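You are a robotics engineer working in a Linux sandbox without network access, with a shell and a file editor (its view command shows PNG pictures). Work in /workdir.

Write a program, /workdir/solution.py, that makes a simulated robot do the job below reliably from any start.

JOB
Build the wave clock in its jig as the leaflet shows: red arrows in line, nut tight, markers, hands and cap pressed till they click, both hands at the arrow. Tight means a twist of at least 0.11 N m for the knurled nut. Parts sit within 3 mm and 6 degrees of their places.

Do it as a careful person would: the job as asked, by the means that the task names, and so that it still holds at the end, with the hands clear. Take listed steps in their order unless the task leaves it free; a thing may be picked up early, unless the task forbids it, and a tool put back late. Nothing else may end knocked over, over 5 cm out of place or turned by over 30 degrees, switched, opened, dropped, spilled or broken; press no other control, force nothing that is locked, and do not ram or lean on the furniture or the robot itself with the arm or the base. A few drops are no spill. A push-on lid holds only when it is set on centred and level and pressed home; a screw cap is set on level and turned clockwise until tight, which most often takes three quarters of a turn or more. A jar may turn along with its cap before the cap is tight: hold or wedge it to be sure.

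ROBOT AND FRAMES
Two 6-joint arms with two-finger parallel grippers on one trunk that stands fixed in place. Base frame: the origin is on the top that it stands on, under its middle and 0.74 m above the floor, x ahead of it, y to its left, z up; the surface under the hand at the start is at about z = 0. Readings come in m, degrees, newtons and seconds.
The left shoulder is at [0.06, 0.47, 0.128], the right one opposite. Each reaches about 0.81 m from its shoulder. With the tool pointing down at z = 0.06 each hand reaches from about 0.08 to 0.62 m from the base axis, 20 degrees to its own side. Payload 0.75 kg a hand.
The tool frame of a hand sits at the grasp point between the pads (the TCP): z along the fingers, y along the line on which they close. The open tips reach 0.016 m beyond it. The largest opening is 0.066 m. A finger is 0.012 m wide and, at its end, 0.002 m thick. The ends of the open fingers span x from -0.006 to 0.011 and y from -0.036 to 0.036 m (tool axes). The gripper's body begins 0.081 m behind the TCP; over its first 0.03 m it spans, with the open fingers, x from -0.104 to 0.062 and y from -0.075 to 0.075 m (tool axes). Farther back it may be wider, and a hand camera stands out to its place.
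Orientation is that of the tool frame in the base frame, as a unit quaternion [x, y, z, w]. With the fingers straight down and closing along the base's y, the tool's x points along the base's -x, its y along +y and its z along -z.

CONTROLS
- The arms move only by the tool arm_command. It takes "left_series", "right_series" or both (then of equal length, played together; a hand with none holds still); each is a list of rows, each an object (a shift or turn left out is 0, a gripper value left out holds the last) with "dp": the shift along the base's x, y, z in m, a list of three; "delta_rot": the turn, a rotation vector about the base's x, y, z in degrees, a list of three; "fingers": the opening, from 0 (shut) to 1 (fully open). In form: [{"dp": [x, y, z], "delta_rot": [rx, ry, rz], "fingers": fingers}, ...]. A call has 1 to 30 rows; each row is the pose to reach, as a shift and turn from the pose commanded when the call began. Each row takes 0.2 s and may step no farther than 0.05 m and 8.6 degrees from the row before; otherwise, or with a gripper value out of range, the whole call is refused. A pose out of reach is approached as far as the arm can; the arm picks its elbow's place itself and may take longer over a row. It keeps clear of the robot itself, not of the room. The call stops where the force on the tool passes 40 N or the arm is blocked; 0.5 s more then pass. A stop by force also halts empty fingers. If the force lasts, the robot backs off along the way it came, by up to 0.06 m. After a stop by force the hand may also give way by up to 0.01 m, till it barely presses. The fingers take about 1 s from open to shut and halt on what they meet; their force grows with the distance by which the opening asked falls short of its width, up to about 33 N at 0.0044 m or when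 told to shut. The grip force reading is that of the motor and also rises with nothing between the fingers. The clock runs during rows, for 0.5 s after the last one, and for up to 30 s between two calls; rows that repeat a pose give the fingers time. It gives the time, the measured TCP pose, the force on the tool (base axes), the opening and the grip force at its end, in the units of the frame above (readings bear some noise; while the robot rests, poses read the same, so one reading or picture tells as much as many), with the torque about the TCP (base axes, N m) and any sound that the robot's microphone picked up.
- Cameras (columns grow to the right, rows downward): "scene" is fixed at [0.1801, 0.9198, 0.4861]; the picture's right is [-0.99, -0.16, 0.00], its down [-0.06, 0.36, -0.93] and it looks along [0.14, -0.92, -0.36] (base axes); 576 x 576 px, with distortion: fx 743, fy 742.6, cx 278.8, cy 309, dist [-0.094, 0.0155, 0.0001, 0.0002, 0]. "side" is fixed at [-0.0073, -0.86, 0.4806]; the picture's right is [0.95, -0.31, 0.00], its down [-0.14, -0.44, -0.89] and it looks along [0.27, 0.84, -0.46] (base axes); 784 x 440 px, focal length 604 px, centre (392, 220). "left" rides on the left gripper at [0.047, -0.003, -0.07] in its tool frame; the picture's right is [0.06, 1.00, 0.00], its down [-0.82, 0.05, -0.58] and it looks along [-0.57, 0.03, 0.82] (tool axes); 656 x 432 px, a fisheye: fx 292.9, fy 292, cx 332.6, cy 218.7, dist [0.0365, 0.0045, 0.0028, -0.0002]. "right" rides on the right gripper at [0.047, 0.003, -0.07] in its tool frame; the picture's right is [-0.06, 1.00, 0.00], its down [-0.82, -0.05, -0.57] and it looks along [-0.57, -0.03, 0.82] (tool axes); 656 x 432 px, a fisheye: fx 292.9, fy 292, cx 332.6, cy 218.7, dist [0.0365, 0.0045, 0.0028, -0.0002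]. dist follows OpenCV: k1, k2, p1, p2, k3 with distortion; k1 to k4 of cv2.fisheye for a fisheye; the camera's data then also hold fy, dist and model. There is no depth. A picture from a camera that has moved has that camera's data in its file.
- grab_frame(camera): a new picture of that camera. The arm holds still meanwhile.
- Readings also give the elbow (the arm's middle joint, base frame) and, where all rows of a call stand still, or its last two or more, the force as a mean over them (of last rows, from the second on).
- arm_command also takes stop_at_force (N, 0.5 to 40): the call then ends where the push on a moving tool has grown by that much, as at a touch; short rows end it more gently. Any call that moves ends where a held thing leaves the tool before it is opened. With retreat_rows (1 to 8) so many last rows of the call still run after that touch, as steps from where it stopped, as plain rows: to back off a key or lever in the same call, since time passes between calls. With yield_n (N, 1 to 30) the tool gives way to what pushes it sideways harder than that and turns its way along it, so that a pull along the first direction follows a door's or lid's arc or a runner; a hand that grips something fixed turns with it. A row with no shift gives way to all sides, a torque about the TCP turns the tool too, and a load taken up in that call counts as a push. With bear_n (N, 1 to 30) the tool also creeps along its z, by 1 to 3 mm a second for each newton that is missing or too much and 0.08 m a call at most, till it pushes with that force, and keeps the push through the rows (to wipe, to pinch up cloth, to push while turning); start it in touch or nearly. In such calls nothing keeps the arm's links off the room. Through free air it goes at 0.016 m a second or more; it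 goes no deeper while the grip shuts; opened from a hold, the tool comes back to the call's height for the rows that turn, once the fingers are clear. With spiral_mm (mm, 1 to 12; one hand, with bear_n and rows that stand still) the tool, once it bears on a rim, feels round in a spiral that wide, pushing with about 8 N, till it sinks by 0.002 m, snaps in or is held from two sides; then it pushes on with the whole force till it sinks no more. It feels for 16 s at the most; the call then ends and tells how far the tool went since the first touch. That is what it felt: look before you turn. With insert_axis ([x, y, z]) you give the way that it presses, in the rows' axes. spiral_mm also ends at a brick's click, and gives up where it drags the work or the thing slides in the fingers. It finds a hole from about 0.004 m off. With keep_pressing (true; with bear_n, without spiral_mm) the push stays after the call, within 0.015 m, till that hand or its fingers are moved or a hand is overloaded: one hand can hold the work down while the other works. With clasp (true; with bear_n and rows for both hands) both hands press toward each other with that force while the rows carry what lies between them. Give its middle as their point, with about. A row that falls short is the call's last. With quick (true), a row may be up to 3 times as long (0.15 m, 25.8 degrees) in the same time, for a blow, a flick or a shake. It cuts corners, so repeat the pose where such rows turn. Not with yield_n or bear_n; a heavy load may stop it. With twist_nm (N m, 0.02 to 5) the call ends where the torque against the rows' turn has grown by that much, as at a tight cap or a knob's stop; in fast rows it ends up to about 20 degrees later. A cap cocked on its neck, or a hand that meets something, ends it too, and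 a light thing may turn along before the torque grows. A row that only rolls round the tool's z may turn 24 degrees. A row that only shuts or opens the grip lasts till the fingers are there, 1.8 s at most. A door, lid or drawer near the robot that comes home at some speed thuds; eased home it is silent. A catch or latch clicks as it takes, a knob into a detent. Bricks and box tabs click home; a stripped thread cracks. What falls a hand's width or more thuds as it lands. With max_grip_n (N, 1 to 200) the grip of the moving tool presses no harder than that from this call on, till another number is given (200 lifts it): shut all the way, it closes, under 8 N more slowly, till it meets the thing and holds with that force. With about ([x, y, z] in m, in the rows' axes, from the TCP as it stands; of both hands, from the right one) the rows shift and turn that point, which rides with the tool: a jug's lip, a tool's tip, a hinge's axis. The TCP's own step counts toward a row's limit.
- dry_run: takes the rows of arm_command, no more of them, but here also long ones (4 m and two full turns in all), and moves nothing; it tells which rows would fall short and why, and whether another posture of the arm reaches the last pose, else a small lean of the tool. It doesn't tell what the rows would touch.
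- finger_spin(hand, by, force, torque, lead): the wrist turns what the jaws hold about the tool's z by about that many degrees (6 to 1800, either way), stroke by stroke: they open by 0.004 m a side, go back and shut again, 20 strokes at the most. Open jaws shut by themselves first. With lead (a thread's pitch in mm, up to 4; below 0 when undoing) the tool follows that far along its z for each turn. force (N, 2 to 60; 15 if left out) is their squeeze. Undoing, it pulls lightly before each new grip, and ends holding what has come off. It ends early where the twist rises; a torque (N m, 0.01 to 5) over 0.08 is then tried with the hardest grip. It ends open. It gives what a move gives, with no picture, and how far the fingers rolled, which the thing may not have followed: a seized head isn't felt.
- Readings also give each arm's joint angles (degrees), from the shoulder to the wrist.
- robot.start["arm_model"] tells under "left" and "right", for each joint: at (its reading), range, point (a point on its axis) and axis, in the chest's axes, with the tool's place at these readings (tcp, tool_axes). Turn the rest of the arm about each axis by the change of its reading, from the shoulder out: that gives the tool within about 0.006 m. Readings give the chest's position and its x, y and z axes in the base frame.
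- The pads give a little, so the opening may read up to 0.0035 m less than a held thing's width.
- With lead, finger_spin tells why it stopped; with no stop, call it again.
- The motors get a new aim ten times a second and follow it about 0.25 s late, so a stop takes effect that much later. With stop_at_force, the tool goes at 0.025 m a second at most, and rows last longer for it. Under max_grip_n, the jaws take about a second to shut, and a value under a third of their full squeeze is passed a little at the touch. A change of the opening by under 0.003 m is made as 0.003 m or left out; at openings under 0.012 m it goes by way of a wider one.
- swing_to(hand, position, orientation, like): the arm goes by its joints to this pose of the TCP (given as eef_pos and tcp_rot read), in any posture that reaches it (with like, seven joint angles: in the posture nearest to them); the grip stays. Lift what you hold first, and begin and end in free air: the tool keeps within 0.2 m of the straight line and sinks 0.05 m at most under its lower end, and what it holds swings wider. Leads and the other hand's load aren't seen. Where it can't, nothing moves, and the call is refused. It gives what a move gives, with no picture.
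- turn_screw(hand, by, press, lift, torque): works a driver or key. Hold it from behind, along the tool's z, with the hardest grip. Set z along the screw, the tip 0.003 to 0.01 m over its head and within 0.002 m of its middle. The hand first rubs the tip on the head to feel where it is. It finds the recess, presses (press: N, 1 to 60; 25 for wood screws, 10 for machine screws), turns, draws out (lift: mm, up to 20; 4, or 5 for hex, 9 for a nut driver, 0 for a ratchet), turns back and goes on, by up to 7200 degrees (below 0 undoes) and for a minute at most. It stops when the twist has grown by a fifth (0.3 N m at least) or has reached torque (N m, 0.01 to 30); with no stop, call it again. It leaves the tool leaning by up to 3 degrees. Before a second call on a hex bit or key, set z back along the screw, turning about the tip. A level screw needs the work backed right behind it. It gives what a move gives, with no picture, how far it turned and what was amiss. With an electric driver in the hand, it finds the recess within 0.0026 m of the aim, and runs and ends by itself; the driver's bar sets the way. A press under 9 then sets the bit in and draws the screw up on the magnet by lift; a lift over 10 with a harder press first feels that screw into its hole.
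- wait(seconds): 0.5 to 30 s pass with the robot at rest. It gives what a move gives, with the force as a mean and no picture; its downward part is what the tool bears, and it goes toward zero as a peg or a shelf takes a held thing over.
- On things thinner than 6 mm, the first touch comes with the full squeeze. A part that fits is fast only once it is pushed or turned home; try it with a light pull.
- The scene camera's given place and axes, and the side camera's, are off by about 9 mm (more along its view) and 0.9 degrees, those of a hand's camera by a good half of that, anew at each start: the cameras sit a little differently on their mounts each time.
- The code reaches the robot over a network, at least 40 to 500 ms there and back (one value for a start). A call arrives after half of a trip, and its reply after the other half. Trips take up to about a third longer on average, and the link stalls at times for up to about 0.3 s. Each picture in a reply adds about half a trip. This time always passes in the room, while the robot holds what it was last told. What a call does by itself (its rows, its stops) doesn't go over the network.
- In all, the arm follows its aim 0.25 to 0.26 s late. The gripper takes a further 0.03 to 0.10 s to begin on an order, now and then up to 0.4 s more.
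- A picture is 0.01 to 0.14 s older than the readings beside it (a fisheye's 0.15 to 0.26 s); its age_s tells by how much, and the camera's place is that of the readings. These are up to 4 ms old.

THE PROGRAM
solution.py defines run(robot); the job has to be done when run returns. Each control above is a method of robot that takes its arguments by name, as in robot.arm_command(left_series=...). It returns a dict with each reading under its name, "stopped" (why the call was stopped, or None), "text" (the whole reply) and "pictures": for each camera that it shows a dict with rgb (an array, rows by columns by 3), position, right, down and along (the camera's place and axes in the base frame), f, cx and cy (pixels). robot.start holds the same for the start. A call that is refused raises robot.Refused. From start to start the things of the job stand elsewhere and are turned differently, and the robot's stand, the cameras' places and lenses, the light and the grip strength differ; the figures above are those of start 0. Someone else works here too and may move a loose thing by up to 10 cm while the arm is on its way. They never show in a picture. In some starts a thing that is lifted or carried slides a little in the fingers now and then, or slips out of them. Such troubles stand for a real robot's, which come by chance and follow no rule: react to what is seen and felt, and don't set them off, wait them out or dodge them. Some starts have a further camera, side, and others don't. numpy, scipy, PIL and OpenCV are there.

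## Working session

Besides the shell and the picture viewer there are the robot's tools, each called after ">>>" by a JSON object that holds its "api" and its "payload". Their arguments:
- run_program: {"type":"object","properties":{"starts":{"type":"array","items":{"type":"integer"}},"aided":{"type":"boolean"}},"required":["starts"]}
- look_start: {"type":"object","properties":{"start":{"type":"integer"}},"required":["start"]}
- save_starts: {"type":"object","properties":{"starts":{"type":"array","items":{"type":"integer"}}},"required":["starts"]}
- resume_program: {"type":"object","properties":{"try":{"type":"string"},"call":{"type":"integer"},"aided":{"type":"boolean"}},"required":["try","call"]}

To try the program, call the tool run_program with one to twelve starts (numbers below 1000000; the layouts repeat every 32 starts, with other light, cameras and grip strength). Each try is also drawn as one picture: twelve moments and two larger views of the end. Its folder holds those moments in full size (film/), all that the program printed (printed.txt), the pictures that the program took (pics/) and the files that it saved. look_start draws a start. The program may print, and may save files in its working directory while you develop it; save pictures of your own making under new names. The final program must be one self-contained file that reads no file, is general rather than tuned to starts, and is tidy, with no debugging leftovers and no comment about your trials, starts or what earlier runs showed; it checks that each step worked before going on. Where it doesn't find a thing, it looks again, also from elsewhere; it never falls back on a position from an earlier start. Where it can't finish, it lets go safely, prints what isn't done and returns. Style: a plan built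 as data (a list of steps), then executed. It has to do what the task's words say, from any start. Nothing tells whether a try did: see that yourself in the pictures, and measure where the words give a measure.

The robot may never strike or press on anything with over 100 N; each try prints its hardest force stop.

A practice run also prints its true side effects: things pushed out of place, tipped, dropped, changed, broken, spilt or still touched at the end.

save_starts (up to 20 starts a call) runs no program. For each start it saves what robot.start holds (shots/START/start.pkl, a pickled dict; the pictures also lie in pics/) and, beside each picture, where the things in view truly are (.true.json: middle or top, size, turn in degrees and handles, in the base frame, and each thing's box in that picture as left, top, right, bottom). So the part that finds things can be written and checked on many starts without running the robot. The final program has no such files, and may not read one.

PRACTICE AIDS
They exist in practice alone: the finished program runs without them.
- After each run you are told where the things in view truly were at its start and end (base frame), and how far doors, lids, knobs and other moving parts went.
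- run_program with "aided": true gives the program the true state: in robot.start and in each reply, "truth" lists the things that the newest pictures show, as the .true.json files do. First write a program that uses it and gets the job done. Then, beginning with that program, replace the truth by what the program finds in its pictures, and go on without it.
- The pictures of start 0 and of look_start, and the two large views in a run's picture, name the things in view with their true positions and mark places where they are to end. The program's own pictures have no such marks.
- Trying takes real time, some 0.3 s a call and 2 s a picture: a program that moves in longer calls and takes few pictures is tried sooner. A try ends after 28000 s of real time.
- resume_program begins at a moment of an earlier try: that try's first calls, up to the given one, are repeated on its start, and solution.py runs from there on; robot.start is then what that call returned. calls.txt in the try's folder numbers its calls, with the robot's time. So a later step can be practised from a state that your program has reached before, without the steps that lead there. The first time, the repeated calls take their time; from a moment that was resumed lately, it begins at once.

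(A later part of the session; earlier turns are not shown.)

```bash
cd /workdir; cat src/h_bench.py src/i_stock.py
```

```text
# ---------------------------------------------------------------- the workplace

TABLE = Solid(Pose([0.3, 0, -0.1]), 3, 3, 0.1)
STAND_SIZE = 0.15
REST = {side: Pose([0.27, SHOULDER[side][1] * 0.95, 0.22], DOWN) for side in SIDES}
CRUISING_HEIGHTS = (0.065, 0.085, 0.105, 0.13, 0.18)
# Ways of looking at a place: the tool's pitch, roll and yaw.
VIEWS = [(-22, 0, 0), (10, 70, -20), (5, -70, 20), (25, 0, 35), (-10, 100, 40), (20, -20, -40), (-10, -100, -30), (-35, 0, 30), (35, 0, 0), (0, 150, 0), (-40, 0, -30)]
WIDE_VIEWS = [(-8, 0, 0), (0, 80, 0), (0, -80, 0)] + VIEWS
CLOSE_VIEWS = [(-12, 0, -15), (20, 0, 30), (22, 0, -35)] + VIEWS
SHAPES = {'dial': dial_shape, 'jig': jig_shape, **{name: partial(board_shape, name) for name in BOARDS}}
# Where each landmark is looked for: by which arm, and within which ranges of x and y.
HAUNTS = {'dial': ('left', (0.03, 0.52), (0.12, 0.52)), 'jig': ('left', (0.12, 0.48), (-0.11, 0.22)),
          'tray': ('right', (0.25, 0.6), (-0.42, -0.02)), 'rack': ('right', (0.08, 0.44), (-0.38, -0.02))}


@dataclass(eq=False)
class Part:
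    """A part on the bench or in the clock."""
    kind: Kind
    pose: Pose
    fitted: bool = False

    @property
    def middle(self):
        return self.kind.middle(self.pose)

    def solids(self):
        """Its body, then what stands out from it."""
        if self.kind is MOVEMENT:
            return [Solid(self.pose, 0.056, 0.056, 0.016), Solid(self.pose, 0.008, None, 0.032), Solid(self.pose, 0.005, None, 0.0415),
                    Solid(self.pose, 0.003, None, 0.0545), Solid(self.pose @ level([0.039, 0, 0]), 0.022, 0.018, 0.002)]
        solids = [Solid(self.pose, self.kind.width, None, self.kind.height)]
        if self.kind in (HOUR, MINUTE):
            length, breadth = self.kind.solids[1].max(0)[:2]
            solids += [Solid(self.pose @ level([length / 2 + 0.008, 0, 0]), length - 0.016, 2 * breadth, 0.0015), Solid(self.pose @ level([0.008, 0, 0]), 0.016, 0.008, 0.0015)]
        return solids


class Bench:
    """What is known of the workplace, and how the arms get about in it."""

    def __init__(self, robot):
        self.cal, self.clicks = Calibration(), []
        self.arms = {side: Arm(robot, side, self.cal, self.clicks) for side in SIDES}
        self.left, self.right = self.arms.values()
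        self.places, self.parts, self.stand = {'table': Pose()}, [], None

    def tall_solids(self):
        foot, length = (self.places['leaflet'], LEAFLET_LENGTH + 0.04) if 'leaflet' in self.places else (level([0.48, 0.04, 0]), 0.66)
        return TRUNK + PEDESTALS + [Solid(foot @ Pose(X * 0.005, turn(Y * 30)), 0.02, length, 0.31)]

    def surfaces(self, without=()):
        """The flat-topped things on which a part can lie."""
        solids = [Solid(self.places[name], *size) for name, size in BOARDS.items() if name in self.places]
        if 'jig' in self.places:
            jig = self.places['jig']
            solids += [Solid(jig, 2 * JIG_RADIUS, None, JIG_FLOOR), Solid(jig @ level([0.12, 0, 0]), 0.06, 2 * TAB_HALF, JIG_FLOOR),
                       Solid(jig @ level([0.008, 0, 0]), 0.096, 0.08, POCKET_FLOOR)]
        if 'dial' in self.places and 'dial' not in without:
            solids.append(pillar(self.places['dial'].p * [1, 1, 0], 2 * DIAL_RADIUS, self.places['dial'].p[2]))
        return solids + [self.stand] * bool(self.stand)

    def solids(self, without=()):
        """All the low things that a hand could run into, the table included."""
        solids = [TABLE] + self.surfaces(without) + [solid for part in self.parts if part not in without for solid in part.solids()]
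        if 'jig' in self.places:
            jig = self.places['jig']
            solids += [Solid(jig, 2 * POCKET_OUTER, 2 * POCKET_OUTER, POCKET_TOP)] + [pillar(jig(post), 0.012, POST_TOP) for post in POSTS]
        if 'tray' in self.places:
            solids += [Solid(self.places['tray'] @ level(foot), length, breadth, BAR_TOP) for foot, length, breadth in BARS]
        return solids

    def headroom(self, arm, pose):
        """How far an arm with its tool at this pose stays from the tall things and from itself; negative if it cannot get there."""
        q = arm.joints(pose)
        if not in_range(q):
            return -1.0
        hand, tall = pose(hand_points(0.04)[::3]), self.tall_solids()
        centres, radii = limb_balls(self.cal, arm.side, q)
        upper_arm = np.vstack([SHOULDER[arm.side] + np.outer([0, 0.5], centres[0] - SHOULDER[arm.side]), centres[:3]])
        return min(gap(tall, hand), gap(tall + [TABLE], centres[3:], radii[3:]), norm(hand[:, None] - upper_arm).min() - 0.045)

    def route(self, arm, goal):
        """Waypoints up, across as low as is safe, and down to the goal; None if there are none."""
        start, shoulder, solids = arm.pose, SHOULDER[arm.side], self.solids()
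        least = min(0.015, self.headroom(arm, goal) - 0.003, max(self.headroom(arm, start), 0) - 0.003)
        skin = np.vstack([hand_points(arm.width)[::2], hand_points(FULL_OPENING)[::2] if arm.load is None else arm.load.points()])
        for detour, height in itertools.product((None, 0.34, 0.26), CRUISING_HEIGHTS):
            across = [pose.shifted(Z * max(0, height - pose.p[2])) for pose in (start, goal)]
            first, last = map(arm.joints, across)
            if first is None or last is None:
                continue
            if detour:
                middle = self.cal.tool(arm.side, (first + last) / 2)
                outward = heading(np.clip(bearing(middle.p - shoulder) * SENSE[arm.side], -70, 65) * SENSE[arm.side])
                across.insert(1, Pose(shoulder * [1, 1, 0] + detour * outward + Z * max(pose.p[2] for pose in across), middle.R))
            ways = [arm.way(a, b, 0.025) for a, b in zip(across, across[1:])]
            if None in ways or not in_range(last) or not arm.reaches(goal):
                continue
            poses = sum(ways, across[:1])
            if all(gap(solids, pose(skin)) > 0.019 for pose in poses) and all(self.headroom(arm, pose) > least for pose in poses[2::2]):
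                stops = across + [goal]
                return [b for a, b in zip([start] + stops, stops) if norm(b.p - a.p) > 0.002 or norm(turn_of(b.R @ a.R.T)) > 1] or [goal]
        return None

    def travel(self, arm, goal, alone=True, **options):
        """Takes an arm to the goal by a clear route, after sending the other arm out of the way."""
        other = self.left if arm is self.right else self.right
        if alone and abs(other.pose.p[1] - goal.p[1]) < 0.45 and norm(other.pose.p - REST[other.side].p) > 0.03:
            self.travel(other, REST[other.side], alone=False)
        stops = self.route(arm, goal)
        if stops is None:
            raise Setback(f'the {arm.side} arm has no clear way to {goal.p.round(3)}')
        arm.go(*stops, **options)

    def viewpoints(self, arm, target, distance, views=VIEWS):
        """Tool poses, clear of everything, from which an arm's camera sees the target."""
        for farther, (pitch, roll, yaw) in itertools.product((1, 1.35), views):
            pose = arm.view_of(target, distance * farther, pitch, roll, yaw)
            if self.headroom(arm, pose) > 0.025 and gap(self.solids(), pose(hand_points(FULL_OPENING))) > 0.02 and self.route(arm, pose):
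                yield pose

    def looks(self, arm, target, distance, count, views=VIEWS, apart=0):
        """Pictures of the target from one viewpoint after the other, their lines of sight at least apart degrees from each other."""
        sights = []
        for pose in self.viewpoints(arm, target, distance, views):
            sight = pose(MOUNT[arm.side].p) - target
            if all(angle_between(sight, other) >= apart for other in sights):
                sights.append(sight)
                self.travel(arm, pose, opening=FULL_OPENING if arm.load is None else None, rest=2)
                yield arm.look()
            if len(sights) == count:
                return

    def view(self, picture):
        return picture, self.cal.camera(picture)

    def learn_fingers(self):
        """Places each camera against its hand's fingers."""
        for arm in self.arms.values():
            self.travel(arm, REST[arm.side].turned(Y * 15).shifted(X * 0.05), alone=False, opening=FULL_OPENING)
            for opening in (0.018, FULL_OPENING):
                arm.fingers(opening, 5)
                self.cal.absorb(arm.look(), ['fingers'])

    def find_landmark(self, name):
        """Looks about until a landmark's edges are found; gives its pose and the picture."""
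        def allowed(cells):
            x, y = cells[..., 0], cells[..., 1]
            taken = [norm(cells - pose.p) < 0.09 for other, pose in self.places.items() if other in HAUNTS and other != name]
            return (x > xs[0]) & (x < xs[1]) & (y > ys[0]) & (y < ys[1]) & ~np.any(taken, axis=0)

        side, xs, ys = HAUNTS[name]
        for picture in self.looks(self.arms[side], np.array([min(np.mean(xs), 0.36), np.mean(ys), 0.02]), 0.35, 6, WIDE_VIEWS):
            pose, score = spot_landmark(self.cal, [picture], name, allowed)
            if score < 0.45:
                continue
            if name not in BOARDS:
                plain = partial(dial_shape, hours=(), centre=False) if name == 'dial' else partial(jig_shape, turned=False)
                pose = fit_shape(plain, pose, (20, 20, 0.01, 0.01, 0.01, 0.01), [self.view(picture)], 0.02).pose
                yaw = spot_arrow(self.cal, [picture], pose.p + Z * JIG_FLOOR * (name == 'jig'), 0.07 if name == 'dial' else 0.13)
                if yaw is None:
                    continue
                pose = level(pose.p, yaw)
            fit = fit_shape(SHAPES[name], pose, (15, 15, 8, 2, 2, 5), [self.view(picture)], 0.015 if name in BOARDS else 0.008)
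            if fit.support > 0.4 and fit.count > 35:
                return level([*fit.pose.p[:2], pose.p[2]], fit.pose.yaw), picture
        raise Setback(f'the {name} was not found')

    def absorb(self, pictures, names=None, reach=None):
        for picture in pictures:
            self.cal.absorb(picture, names or list(self.cal.homes), reach)
            self.places.update({name: self.cal.landmark(name) for name in self.cal.homes})
            picture.forget()

    def add_landmark(self, name):
        if name in self.cal.homes:
            return
        pose, picture = self.find_landmark(name)
        self.cal.add_landmark(name, SHAPES[name], pose)
        self.absorb([picture], [name], 14)

    def tour(self, arm, target, count, names=None):
        """Calibrates an arm on pictures of the landmarks from several sides."""
        self.absorb(self.looks(arm, target, 0.2, count), names)

    def scenes(self):
        return [picture for picture in self.cal.pictures if 'fingers' not in picture.sightings]

    def find_leaflet(self):
        """The leaflet's foot is the first pale edge beyond the jig."""
        pose, score = spot_landmark(self.cal, self.scenes(), 'leaflet', lambda cells: cells[..., 0] > self.places['jig'].p[0] + JIG_RADIUS)
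        if score > 0.5:
            self.places['leaflet'] = pose

    def calibrate_left(self):
        """Finds the dial and the jig, and calibrates the left arm on them."""
        self.add_landmark('dial')
        self.tour(self.left, self.places['dial'].p, 5)
        self.add_landmark('jig')
        self.find_leaflet()
        self.tour(self.left, self.places['jig'].p + Z * 0.02, 6)
        self.find_leaflet()

    def calibrate_right(self):
        """Finds the tray and the rack, and calibrates the right arm on them and on the jig."""
        self.add_landmark('tray')
        self.add_landmark('rack')
        self.tour(self.right, (self.places['rack'].p + self.places['tray'].p) / 2, 5, list(BOARDS))
        self.tour(self.right, self.places['rack'].p, 2)
        self.tour(self.right, self.places['jig'].p + Z * 0.02, 5)
        self.absorb(self.scenes())
        self.find_leaflet()
        self.stand = pillar(self.places['dial'].p * [1, 1, 0], STAND_SIZE, STAND_HEIGHT)


# ---------------------------------------------------------------- finding the parts

CELL = 0.002
PLAUSIBLE, SURE = 0.5, 0.66
BENCH_AREA = ((-0.05, 0.7), (-0.6, 0.56))
TRAY_SLOTS = {RUBBER: (-0.09, -0.025, 0), BRASS: (-0.03, -0.025, 0), NUT: (0.03, -0.025, 0), MINUTE: (-0.1, 0.025, 0), HOUR: (0.025, 0.025, 0)}
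# Places that the survey looks at, and by which arm; those of the second round only if something is still missing.
SURVEY = [[('right', 0.1, -0.03), ('right', 0.06, -0.2), ('right', 0.2, -0.36), ('right', 0.38, -0.38), ('right', 0.56, -0.3), ('right', 0.4, -0.08), ('left', 0.14, 0.08)],
          [('left', 0.3, 0.05), ('left', 0.44, 0.2), ('left', 0.3, 0.36), ('left', 0.08, 0.2), ('right', 0.25, -0.15), ('right', 0.44, -0.2), ('right', 0.4, -0.5)]]


def likeness(kind, pose, views):
    """How much more of a part's colour the views show inside its outline than around it."""
    scores = []
    for picture, camera in views:
        hulls = [cv2.convexHull(camera.project(pose(solid)).astype(np.float32))[:, 0] for solid in kind.solids[:1 if kind is MOVEMENT else None]]
        corner = np.vstack(hulls).min(0).round() - 10
        width, height = np.minimum(np.vstack(hulls).max(0) - corner + 10, 700).astype(int)
        inside = np.zeros((height, width), np.uint8)
        for hull in hulls:
            cv2.fillConvexPoly(inside, ((hull - corner) * 16).round().astype(np.int32), 1, cv2.LINE_8, 4)
        away = cv2.distanceTransform(1 - inside, cv2.DIST_L2, 3)
        pixels = np.dstack(np.meshgrid(np.arange(width), np.arange(height))) + corner
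        tone, clear = sample(picture.layer(kind.tone), pixels), sample(picture.layer('clear'), pixels) > 0.99
        inner, ring = clear & (inside > 0), clear & (away > 1.2) & (away < 5)
        if inner.sum() > 20 and ring.sum() > 20:
            scores.append(tone[inner].mean() - tone[ring].mean())
    return float(np.mean(scores)) if scores else 0.0


def footprint(kind, yaw):
    """A filter that answers to a part's shape, seen from above, in a map of its colour."""
    solids = kind.solids[:2 if kind in (HOUR, MINUTE) else 1]
    reach = int(max(norm(solid[:, :2]).max() for solid in solids) / CELL) + 6
    inside = np.zeros((2 * reach + 1,) * 2, np.uint8)
    for solid in solids:
        cv2.fillConvexPoly(inside, cv2.convexHull(((level([0, 0, 0], yaw)(solid)[:, 1::-1] / CELL + reach) * 16).astype(np.int32)), 1, cv2.LINE_8, 4)
    away = cv2.distanceTransform(1 - inside, cv2.DIST_L2, 3)
    ring = (away > 1.5) & (away < 4)
    return (inside / inside.sum() - ring / ring.sum()).astype(np.float32)


def attitudes_at_rest(kind, yaw):
    """The ways in which a part can lie."""
    if kind is MOVEMENT:
        return [turn(Z * (yaw + k)) for k in (0, 90, 180, 270)]
    if kind in POINTED:
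        return [turn(Z * yaw), turn(Z * yaw) @ turn(X * 180) @ turn(Y * -np.degrees(0.0065 / kind.solids[1][:, 0].max()))]
    tilts = {LARGE: (44, 90), SMALL: (53, 90), CAP: (90,), NUT: (90,)}.get(kind, ())
    return [np.eye(3)] + [turn(X * 180)] * bool(kind.peg) + [turn(Z * k) @ turn(Y * tilt) for tilt in tilts for k in range(0, 360 if kind.peg else 180, 45)]


def overlap(a, b):
    return min(solid.distance(second.middle[None])[0] - second.kind.width / 4 for first, second in ((a, b), (b, a)) for solid in first.solids()) < 0


class Stock(Bench):
    """The bench with its loose parts."""

    def loose(self, kind=None):
        return [part for part in self.parts if not part.fitted and kind in (None, part.kind)]

    def missing(self, kind):
        return KIT[kind] - sum(part.kind is kind for part in self.parts) - sum(bool(arm.load) and arm.load.part.kind is kind for arm in self.arms.values())

    def floor(self, points):
        """The height of the surface, parts aside, under each point."""
        flat = np.reshape(points, (-1, 3)) * [1, 1, 0] + Z * 0.003
        return np.max([(top.distance(flat) < 0) * 2 * top.half[2] for top in self.surfaces()], axis=0).reshape(np.shape(points)[:-1])

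    def on_board(self, name, point):
        return bool(Solid(self.places[name], *BOARDS[name]).distance(point[None] * [1, 1, 0] + Z * 0.003)[0] < 0)

    def best_views(self, pictures, point, count=3):
        """The nearest views of a point that differ in direction."""
        chosen = []
        for picture, camera in sorted(map(self.view, pictures), key=lambda view: norm(view[1].p - point)):
            around = camera.project(point + 0.008 * heading(np.arange(0, 360, 90.0)))
            sight = unit(camera.p - point)
            if sample(picture.layer('clear'), around).min() > 0.99 and sight[2] > 0.45 and all(angle_between(sight, c.p - point) > 10 for _, c in chosen):
                chosen.append((picture, camera))
        return chosen[:count]

    def examine(self, kind, place, yaw, pictures, known=None):
        """How well, from 0 to 1, a part of this kind explains the pictures of a place, and in what pose; no pose if they do not show the place."""
        def tried(start, favour):
            fit = fit_part(kind, start, (4, 4, 0.15, 0.3, 0.3, 15 if kind in POINTED or 10 < start.tilt < 170 else 0.01), views, 0.005)
            return (fit.support + likeness(kind, fit.pose, views)) / 2 + favour + 0.03 * (start.tilt < 10), fit.pose

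        place = np.array([*place[:2], self.floor(place)])
        views = self.best_views(pictures, place + Z * 0.008)
        if not views:
            return 0.0, None
        holes = list(self.places['rack'](RACK_HOLES)) + [self.places['dial'](dial_hole(hour)) for hour in HOURS if 'dial' in self.places]
        likely = [Pose(hole) for hole in holes if kind.peg and norm((hole - place)[:2]) < 0.006]
        likely += [level([*place[:2], BAR_TOP], yaw)] * (not kind.peg and self.on_board('tray', place))
        results = [tried(start, 0.1 * bool(kind.peg)) for start in likely] + ([tried(known, 0)] if known else [])
        if max((score for score, _ in results), default=0) < 0.8:
            starts = [kind.resting(place, R) for R in attitudes_at_rest(kind, yaw)]
            results += [tried(start, 0) for start in starts[:2] + sorted(starts[2:], key=lambda start: -likeness(kind, start, views))[:5]]
        return max(results, key=lambda result: result[0])

    def tone_maps(self, pictures, cells):
        """For each colour, the share of the pictures that show it just above each cell."""
        cells = cells + Z * (self.floor(cells) + 0.006)[..., None]
        count = np.zeros(cells.shape[:2], np.float32)
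        totals = {tone: count.copy() for tone in {'bench'} | {kind.tone for kind in KIT}}
        for picture, camera in map(self.view, pictures):
            pixels, sight = camera.project(cells), camera.p - cells
            weight = sample(picture.layer('clear'), pixels) * (sight[..., 2] > 0.55 * norm(sight)) * (norm(sight) < 0.45)
            count += weight
            for tone, total in totals.items():
                total += weight * sample(picture.layer(tone), pixels)
        return {tone: total / np.maximum(count, 1) for tone, total in totals.items()}

    def open_ground(self, cells, bench):
        """Which cells are on the table, but neither under the robot, the leaflet or a known part, nor on a red arrow."""
        flat, table = cells.reshape(-1, 3), np.zeros(bench.shape, np.uint8)
        ground = np.argwhere((bench > 0.5) | (self.floor(cells) > 0))[:, ::-1].astype(np.int32)
        if len(ground):
            cv2.fillConvexPoly(table, cv2.convexHull(ground), 1)
        arrows = [pillar(self.places[name](X * radius) * [1, 1, 0], 0.01, 1) for name, radius in (('jig', 0.13), ('dial', 0.07)) if name in self.places]
        free = np.min([solid.distance(flat) for solid in TRUNK + PEDESTALS + arrows], axis=0) > 0.012
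        if 'leaflet' in self.places:
            x, y, _ = self.places['leaflet'].inverse()(flat).T
            free &= (x < -0.005) | (np.abs(y) > LEAFLET_LENGTH / 2 + 0.02)
        for solid in (solid for part in self.parts for solid in part.solids()):
            near = norm(flat[:, :2] - solid.foot.p[:2]) < 2 * norm(solid.half) + 0.01
            free[near] &= solid.distance(flat[near] + Z * solid.foot(Z * solid.half)[2]) > 0.003
        return free.reshape(bench.shape) & ndimage.binary_erosion(table, iterations=8)

    def candidates(self, kind, cells, tones, allowed):
        """Places, each with a yaw, at which a part of this kind may be: its slot in the tray, then where its colour and shape show best."""
        if kind in TRAY_SLOTS:
            slot = self.places['tray'] @ level(TRAY_SLOTS[kind])
            if np.any(allowed & (norm(cells - slot.p) < CELL)):
                yield slot.p, slot.yaw
        yaws = range(0, 90, 10) if kind is MOVEMENT else range(0, 360, 6) if kind in POINTED else [0]
        answers = np.array([cv2.filter2D(tones, -1, footprint(kind, yaw), borderType=cv2.BORDER_REPLICATE) for yaw in yaws])
        peaks = answers.max(0) * allowed
        while peaks.max() > 0.22:
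            at = np.unravel_index(peaks.argmax(), peaks.shape)
            peaks *= norm(cells - cells[at]) > 0.9 * kind.width
            yield cells[at], yaws[answers[:, at[0], at[1]].argmax()]

    def enter(self, part):
        if self.missing(part.kind) and not any(overlap(part, other) for other in self.parts):
            self.parts.append(part)

    def take_stock(self, pictures, centre=(0.3, 0.0), radius=0.7):
        """Brings the list of loose parts within a radius of a centre up to date with the pictures."""
        for part in self.loose():
            if norm(part.middle[:2] - centre[:2]) < radius:
                score, pose = self.examine(part.kind, part.middle, part.pose.yaw, pictures, part.pose)
                part.pose = pose or part.pose
                if pose and score < PLAUSIBLE:
                    self.parts.remove(part)
        xs, ys = (np.arange(max(c - radius - 0.03, low), min(c + radius + 0.03, high), CELL) for c, (low, high) in zip(centre, BENCH_AREA))
        cells = np.stack(np.meshgrid(xs, ys, [0], indexing='ij'), -1)[:, :, 0]
        maps, doubtful = self.tone_maps(pictures, cells), []
        for kind in filter(self.missing, KIT):
            allowed = self.open_ground(cells, maps['bench']) & (norm(cells[..., :2] - centre[:2]) < radius)
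            for place, yaw in itertools.islice(self.candidates(kind, cells, maps[kind.tone], allowed), self.missing(kind) + 7):
                score, pose = self.examine(kind, place, yaw, pictures)
                if score > SURE:
                    self.enter(Part(kind, pose))
                elif score > PLAUSIBLE:
                    doubtful.append((score, Part(kind, pose)))
                if not self.missing(kind):
                    break
        for _, part in sorted(doubtful, key=lambda pair: -pair[0]):
            self.enter(part)
        for picture in pictures:
            picture.forget()

    def survey(self, kinds, pictures=()):
        """Looks over the bench until all parts of these kinds are known."""
        for places in SURVEY:
            pictures = [*pictures, *(picture for side, x, y in places for picture in self.looks(self.arms[side], np.array([x, y, 0]), 0.28, 2, WIDE_VIEWS))]
            self.take_stock(pictures)
            if not any(map(self.missing, kinds)):
                return
```

```bash
cd /workdir; cat src/j_handling.py
```

```text
# ---------------------------------------------------------------- taking and carrying parts

DEPTHS = (0.006, 0.0045, 0.0035, 0.0025, 0.0015, 0.0005, -0.0005)
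# The room that a hand should keep at its sides and below it: what is wished for first, what just suffices last.
MARGINS = ((0.003, 0.0009), (0.0007, 0.0009), (0.0007, -0.0001))
SPINS = [level([0, 0, 0], yaw) for yaw in range(0, 360, 15)]


def hold(kind, pitch, depth, yaw=0.0):
    """A part's pose in the tool's frame when the fingertips reach depth beyond its middle."""
    R = attitude(yaw, pitch)
    return Pose(Z * kind.height / 2 - R @ [PAD_MIDDLE, 0, TIP - depth], R).inverse()


def spun(kind, pose):
    """The poses that are all the same to a part."""
    return [pose] if kind in POINTED else [pose @ spin for spin in SPINS]


def opening_for(kind):
    return min(FULL_OPENING, kind.width + 0.013)


def strain(arm, tool, most_lean=46.0):
    """How awkward a pose near a surface is for an arm; infinite if it will not do."""
    lean = np.degrees(np.arccos(np.clip(-tool.R[2, 2], -1, 1)))
    q = arm.joints(tool) if lean < most_lean and abs(tool.R[2, 1]) < 0.12 else None
    if not in_range(q) or q[2] < 42:
        return np.inf
    return (lean / 20) ** 2 + (max(0, 68 - q[2]) / 14) ** 2 + (q[3] / 60) ** 2 + (max(0, 40 - abs(q[4])) / 12) ** 2 + (q[5] / 100) ** 2


@dataclass
class Load:
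    """What a hand holds: the part, its pose in the tool's frame, its goal in the frame of the place named base, and the tool's pose when it took it."""
    part: Part
    held: Pose
    base: str
    goal: Pose
    final: bool = True
    origin: Pose = None

    def points(self):
        return self.held(np.vstack([solid[::len(solid) // 16 + 1] for solid in self.part.kind.solids]))


class Handler(Stock):
    """Takes parts from wherever they lie and brings them to where they are wanted."""

    def fits_in(self, tool, opening, solids, aside, below):
        """Whether the hand keeps these margins from the solids."""
        points = hand_points(opening)
        return gap(solids, tool.shifted(Z * aside)(points), 0.04 * (TIP - points[:, 2])) > aside + below

    def deepest_grips(self, arm, ranked, grip, solids, aside, below):
        """For each depth of grip, the least awkward of the ranked poses of a part at which the hand fits in, open and shut."""
        kind, best = grip.args[0], {}
        depths = [depth for depth in DEPTHS[::-1] if depth + kind.height / 2 > 0.0009]
        for cost, pose in ranked:
            if self.headroom(arm, pose @ grip(0.003).inverse()) < 0.012:
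                continue
            for depth in (depth for depth in depths if depth not in best):
                tool = pose @ grip(depth).inverse()
                if not self.fits_in(tool, opening_for(kind), solids, aside, below) or not self.fits_in(tool, kind.width - 0.002, solids, 0.0007, below):
                    break
                best[depth] = cost, pose
            if len(best) == len(depths) or (best and cost > min(best.values(), key=lambda pair: pair[0])[0] + 1.5):
                break
        return best

    def plan_move(self, part, base, goals, final=True):
        """The arm, its pose at the part and the load with which a loose part is best taken to one of the goals; None if there is no way."""
        kind, place = part.kind, self.places[base]
        solids, options = self.solids([part]) + part.solids()[1:], []
        yaws = range(0, 360, 90 if kind is MOVEMENT else 15 if kind in POINTED else 360)
        for arm, pitch, yaw in itertools.product(self.arms.values(), range(-180, 180, 5), yaws):
            tool, ends = hold(kind, pitch, 0.003, yaw).inverse(), []
            for poses, most_lean in ((spun(kind, part.pose), 57), ((place @ goal for goal in goals), 31 if final else 57)):
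                costs = ((strain(arm, pose @ tool, most_lean), pose) for pose in poses)
                ends.append(sorted((pair for pair in costs if pair[0] < np.inf), key=lambda pair: pair[0]))
                if not ends[-1]:
                    break
            else:
                options.append((ends[0][0][0] + ends[1][0][0], arm, partial(hold, kind, pitch, yaw=yaw), ends))
        options.sort(key=lambda option: option[0])
        for margins in MARGINS:
            best = (np.inf, None)
            for bound, arm, grip, (sources, targets) in options:
                if bound >= best[0] or (best[1] and bound > options[0][0] + 4):
                    break
                takes = self.deepest_grips(arm, sources, grip, solids, *margins)
                for depth, (cost, goal) in (self.deepest_grips(arm, targets, grip, solids, *margins) if takes else {}).items():
                    cost += takes[depth][0] + (DEPTHS[0] - depth) / 0.0012 if depth in takes else np.inf
                    if cost < best[0]:
                        best = cost, (arm, takes[depth][1] @ grip(depth).inverse(), Load(part, grip(depth), base, place.inverse() @ goal, final))
            if best[1]:
                return best[1]
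        return None

    def nearest_arm(self, point):
        return min(self.arms.values(), key=lambda arm: norm(point - SHOULDER[arm.side]) - 0.1 * (arm is self.right))

    def close_views(self, point, distance=0.15, arm=None):
        return list(self.looks(arm or self.nearest_arm(point), point, distance, 2, CLOSE_VIEWS, 20))

    def inspect(self, part):
        """Looks closely at a loose part and at what lies round it; tells whether it is still there, and searches nearby if not."""
        middle = part.middle
        pictures = self.close_views(middle, 0.19 if part.kind in POINTED else 0.15)
        for name in BOARDS:
            if self.on_board(name, middle) and not self.refit(name, pictures):
                self.find_again(name)
        self.take_stock(pictures, middle, 0.055)
        if self.missing(part.kind):
            self.take_stock(list(self.looks(self.nearest_arm(middle), middle, 0.27, 4, WIDE_VIEWS, 8)), middle, 0.14)
        return part in self.parts

    def locate(self, kind, near):
        """A loose part of this kind, freshly inspected; the bench is searched if none is known."""
        for _ in range(KIT[kind] + 2):
            if not self.loose(kind):
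                self.survey([kind])
            if not self.loose(kind):
                break
            part = min(self.loose(kind), key=lambda part: norm(part.middle - near))
            if self.inspect(part):
                return part
        raise Setback(f'no {kind.name} was found')

    def refit(self, name, pictures):
        """Brings a landmark's place up to date with pictures; tells whether they show it."""
        old, shape = self.places[name], SHAPES[name]
        if name == 'dial':
            markers = [part.pose.p for part in self.parts if part.kind.peg]
            shape = partial(shape, hours=[h for h in HOURS if all(norm(old(dial_hole(h)) - p) > 0.012 for p in markers)], centre=False)
        best = None
        for yaw in (0, 3, -3, 6, -6, 9, -9):
            fit = fit_shape(shape, old.turned(Z * yaw), (2, 2, 0.3, 0.1, 0.1, 1.5), list(map(self.view, pictures)))
            if best is None or fit.support > best.support + 0.15:
                best = fit
            if best.support > 0.6:
                break
        if best.support < 0.4 or best.count < 25:
            return False
        self.shift(name, level([*best.pose.p[:2], old.p[2]], best.pose.yaw))
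        return True

    def find_again(self, name):
        """Searches for a landmark that has been moved."""
        self.shift(name, self.find_landmark(name)[0])
        self.refit(name, self.close_views(self.places[name].p, 0.2))

    def shift(self, name, pose):
        """Puts a landmark, and what it carries, at a new pose."""
        change, self.places[name] = pose @ self.places[name].inverse(), pose
        if name == self.clock_base:
            for part in self.parts:
                part.pose = change @ part.pose if part.fitted else part.pose

    def take(self, arm, tool, load):
        """Picks up a part with the tool at the given pose, as corrected by a last look."""
        part, kind = load.part, load.part.kind
        self.travel(arm, tool.shifted(Z * 0.02), opening=opening_for(kind), rest=2)
        swivel = 2 if kind in POINTED or 10 < part.pose.tilt < 170 else 0.01
        fit = fit_part(kind, part.pose, (2, 2, 0.01, 0.01, 0.01, swivel), [self.view(arm.look())], 0.003)
        if fit.support < 0.35:
            raise Setback(f'the {kind.name} is no longer where it was seen')
        tool, part.pose = fit.pose @ part.pose.inverse() @ tool, fit.pose
        arm.settle(tool.shifted(Z * 0.02), 0.001, 0.002)
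        arm.go(tool, step=0.007)
        arm.settle(tool, 0.001, 0.0008, 3)
        if (tool(PINCH) - part.pose.p)[2] > max(0, kind.height - 0.0025):
            arm.go(tool.shifted(-Z * 0.001), free=False)
        arm.fingers(0, 6, max_grip_n=6 if kind is RUBBER else 200)
        if not -0.004 < arm.width - kind.width < 0.002:
            self.let_go(arm)
            raise Setback(f'the {kind.name} was not gripped')
        load.held.p += (arm.pose.inverse() @ tool @ load.held).p * [1, 0, 1] - load.held.p * [1, 0, 1]
        self.parts.remove(part)
        arm.load, load.origin = load, tool
        arm.go(tool.shifted(Z * 0.02), step=0.008)

    def let_go(self, arm, rise=0.025):
        """Opens the fingers, a little at first, and lifts them clear."""
        width = arm.load.part.kind.width if arm.load else arm.width
        arm.fingers(min(FULL_OPENING, width + 0.003), 2)
        arm.fingers(min(FULL_OPENING, width + 0.011), 2)
        arm.load = None
        arm.go(arm.pose.shifted(Z * rise), step=0.009, free=False)

    def check_grip(self, arm):
        kind = arm.load.part.kind
        if arm.width < kind.width - 0.005:
            arm.load = None
            raise Setback(f'the {kind.name} has slipped out of the fingers')

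    def measure_load(self, arm, picture):
        """Finds how the part sits between the fingers; it may have slid down."""
        load, kind = arm.load, arm.load.part.kind
        self.check_grip(arm)
        up = unit(load.held.R[:, 2] * [1, 0, 1])
        frame = Pose(load.held.p, np.column_stack([np.cross(Y, up), Y, up]))
        views = [(picture, self.cal.camera(picture).at(frame.inverse() @ self.cal.mount(arm.side)))]
        start, down = frame.inverse() @ load.held, -(arm.pose.R @ frame.R)[2]
        sigma = (0.4, 0.3, 4, 0.3, 0.4 if kind is MOVEMENT else 1.5, 0.3)
        fits = [fit_part(kind, start.shifted(down * slide), sigma, views, 0.003) for slide in (0, 0.0035, 0.007)]
        fit = max(fits, key=lambda fit: fit.count * fit.support)
        if fit.support > 0.4:
            load.held = frame @ fit.pose

    def aim(self, arm):
        """The tool pose that puts the load at its goal."""
        return self.places[arm.load.base] @ arm.load.goal @ arm.load.held.inverse()

    def deliver(self, arm, above):
        """Brings the load over its goal, where both are measured once more; gives the tool pose that puts it there."""
        self.travel(arm, self.aim(arm).shifted(Z * above), rest=2)
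        picture = arm.look()
        self.measure_load(arm, picture)
        if arm.load.base in SHAPES:
            self.refit(arm.load.base, [picture])
        return self.aim(arm)

    def set_down(self, arm):
        """Leaves the load at its goal as a loose part."""
        part, tool = arm.load.part, self.deliver(arm, 0.02)
        arm.settle(tool.shifted(Z * 0.007), 0.0007 if arm.load.base == 'rack' else 0.003, 0.0015)
        arm.go(tool, step=0.003, free=False)
        if arm.pose.p[2] - tool.p[2] > 0.001:
            arm.go(tool.shifted(-Z * 0.001), free=False)
        part.pose = self.places[arm.load.base] @ arm.load.goal
        self.let_go(arm)
        self.parts.append(part)

    def free_spots(self, without):
        """Bare places on the table that both arms reach."""
        spots = np.array([[x, y, 0] for x in np.arange(0.04, 0.46, 0.015) for y in np.arange(-0.24, 0.25, 0.015)])
        solids = self.solids([without])[1:] + self.tall_solids() + [pillar(self.places['jig'].p, 2 * DIAL_RADIUS + 0.02, 0.06), pillar([0, 0, 0], 0.17, 1)]
        room = np.min([solid.distance(spots + Z * 0.004) for solid in solids], axis=0)
        merit = 4 * np.minimum(room, 0.045) - np.maximum(0.55, np.max([norm((spots - SHOULDER[side])[:, :2]) for side in SIDES], axis=0))
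        for _ in range(3):
            spot = spots[merit.argmax()]
            merit[norm(spots - spot) < 0.04] = -9
            yield spot

    def staging_goals(self, part):
        """Where a part can be put so that it is easier to fit, best first: upright in the rack or on the table, else less tipped than it is."""
        kind, rack, tilt = part.kind, self.places['rack'], part.pose.tilt
        if kind is SMALL and (tilt > 10 or norm((part.middle - self.places['jig'].p)[:2]) < JIG_RADIUS + 0.04):
            room = {tuple(hole): min(0.06, *(norm(other.middle - rack(hole)) for other in self.parts)) for hole in RACK_HOLES}
            yield 'rack', [Pose(hole + Z * 0.0015) @ spin for hole in sorted(room, key=room.get)[-4:] if room[hole] > 0.02 for spin in SPINS]
        spots = list(self.free_spots(part))
        for wanted in {LARGE: (0, 44, 90, 108), SMALL: (0, 90, 108)}.get(kind, (0,)):
            for spot in spots if wanted < tilt + 10 else ():
                yield 'table', [kind.resting(spot + Z * 0.0003, spin.R @ turn(Y * wanted * sign)) for spin in SPINS for sign in {1, -1 if wanted else 1}]

    def restage(self, part):
        for base, goals in self.staging_goals(part):
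            move = self.plan_move(part, base, goals, final=False)
            if move:
                self.take(*move)
                return self.set_down(move[0])
        raise Setback(f'the {part.kind.name} lies where no hand can take it')

    def fetch(self, kind, base, goal):
        """The arm that holds a part of this kind such that it can be brought to the goal."""
        for arm in self.arms.values():
            if arm.load and arm.load.final:
                return arm
            if arm.load:
                self.set_down(arm)
        part = self.locate(kind, self.places[base](goal.p))
        for _ in range(4):
            move = self.plan_move(part, base, spun(kind, goal))
            if move:
                self.take(*move)
                return move[0]
            self.restage(part)
            part = self.locate(kind, part.middle)
        raise Setback(f'no hand can bring the {kind.name} to its place')

    def tips_on(self, point, opening, without=()):
        """The arm and the tool pose with which the fingertips best rest on a point from above."""
        solids, options = self.solids(without), []
        for arm, pitch, yaw in itertools.product(self.arms.values(), range(0, 31, 6), range(0, 360, 15)):
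            R = attitude(yaw, pitch)
            tool = Pose(point - R @ [0.0086 if pitch else 0.0036, 0, TIP], R)
            options.append((strain(arm, tool) + norm(arm.pose.p - tool.p) * 10 + norm(turn_of(arm.pose.R @ R.T)) / 40, arm, tool))
        for cost, arm, tool in sorted(options, key=lambda option: option[0]):
            if cost < np.inf and self.fits_in(tool.shifted(Z * 0.002), opening, solids, 0, 0.0009) and self.headroom(arm, tool) > 0.012:
                return arm, tool
        raise Setback(f'no hand can press on {point.round(3)}')

    def bear(self, arm, tool, at, forces, lowest=0.0):
        """Pushes down with one force after the other, until something snaps home or the tool has sunk to the lowest height."""
        clicks = sum(self.clicks)
        for force in forces:
            arm.push(tool, force * np.array([0.5, 0.7, 0.85, 1, 1, 1]), at)
            if sum(self.clicks) > clicks or arm.cut_short or arm.pose.p[2] < lowest:
                return

    @contextmanager
    def touching(self, point, opening, above=0.012, without=()):
        """Sets the fingertips on a point, and afterwards lifts them off; gives the arm, its tool's pose and the point in the tool's frame."""
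        arm, tool = self.tips_on(point, opening, without)
        over, at = tool.shifted(Z * above), tool.inverse()(point)
        if norm(arm.pose.p - over.p) < 0.03 and norm(turn_of(arm.pose.R @ over.R.T)) < 10:
            arm.go(over, step=0.015)
        else:
            self.travel(arm, over)
        arm.fingers(opening, 4, max_grip_n=200)
        arm.settle(over, 0.001, 0.003)
        arm.go(tool.shifted(Z * 0.001), step=0.006, free=False)
        yield arm, tool, at
        here = Pose([*arm.pose.p[:2], tool.p[2]], tool.R)
        arm.push(here, (4, 0), at)
        arm.go(here.shifted(Z * above), step=0.01, free=False)

    def press(self, point, opening, forces, above=0.012, without=()):
        """Presses down on a point with the fingertips; gives how much higher they came to rest."""
        with self.touching(point, opening, above, without) as (arm, tool, at):
            self.bear(arm, tool, at, forces)
            return arm.pose.p[2] - tool.p[2]
```

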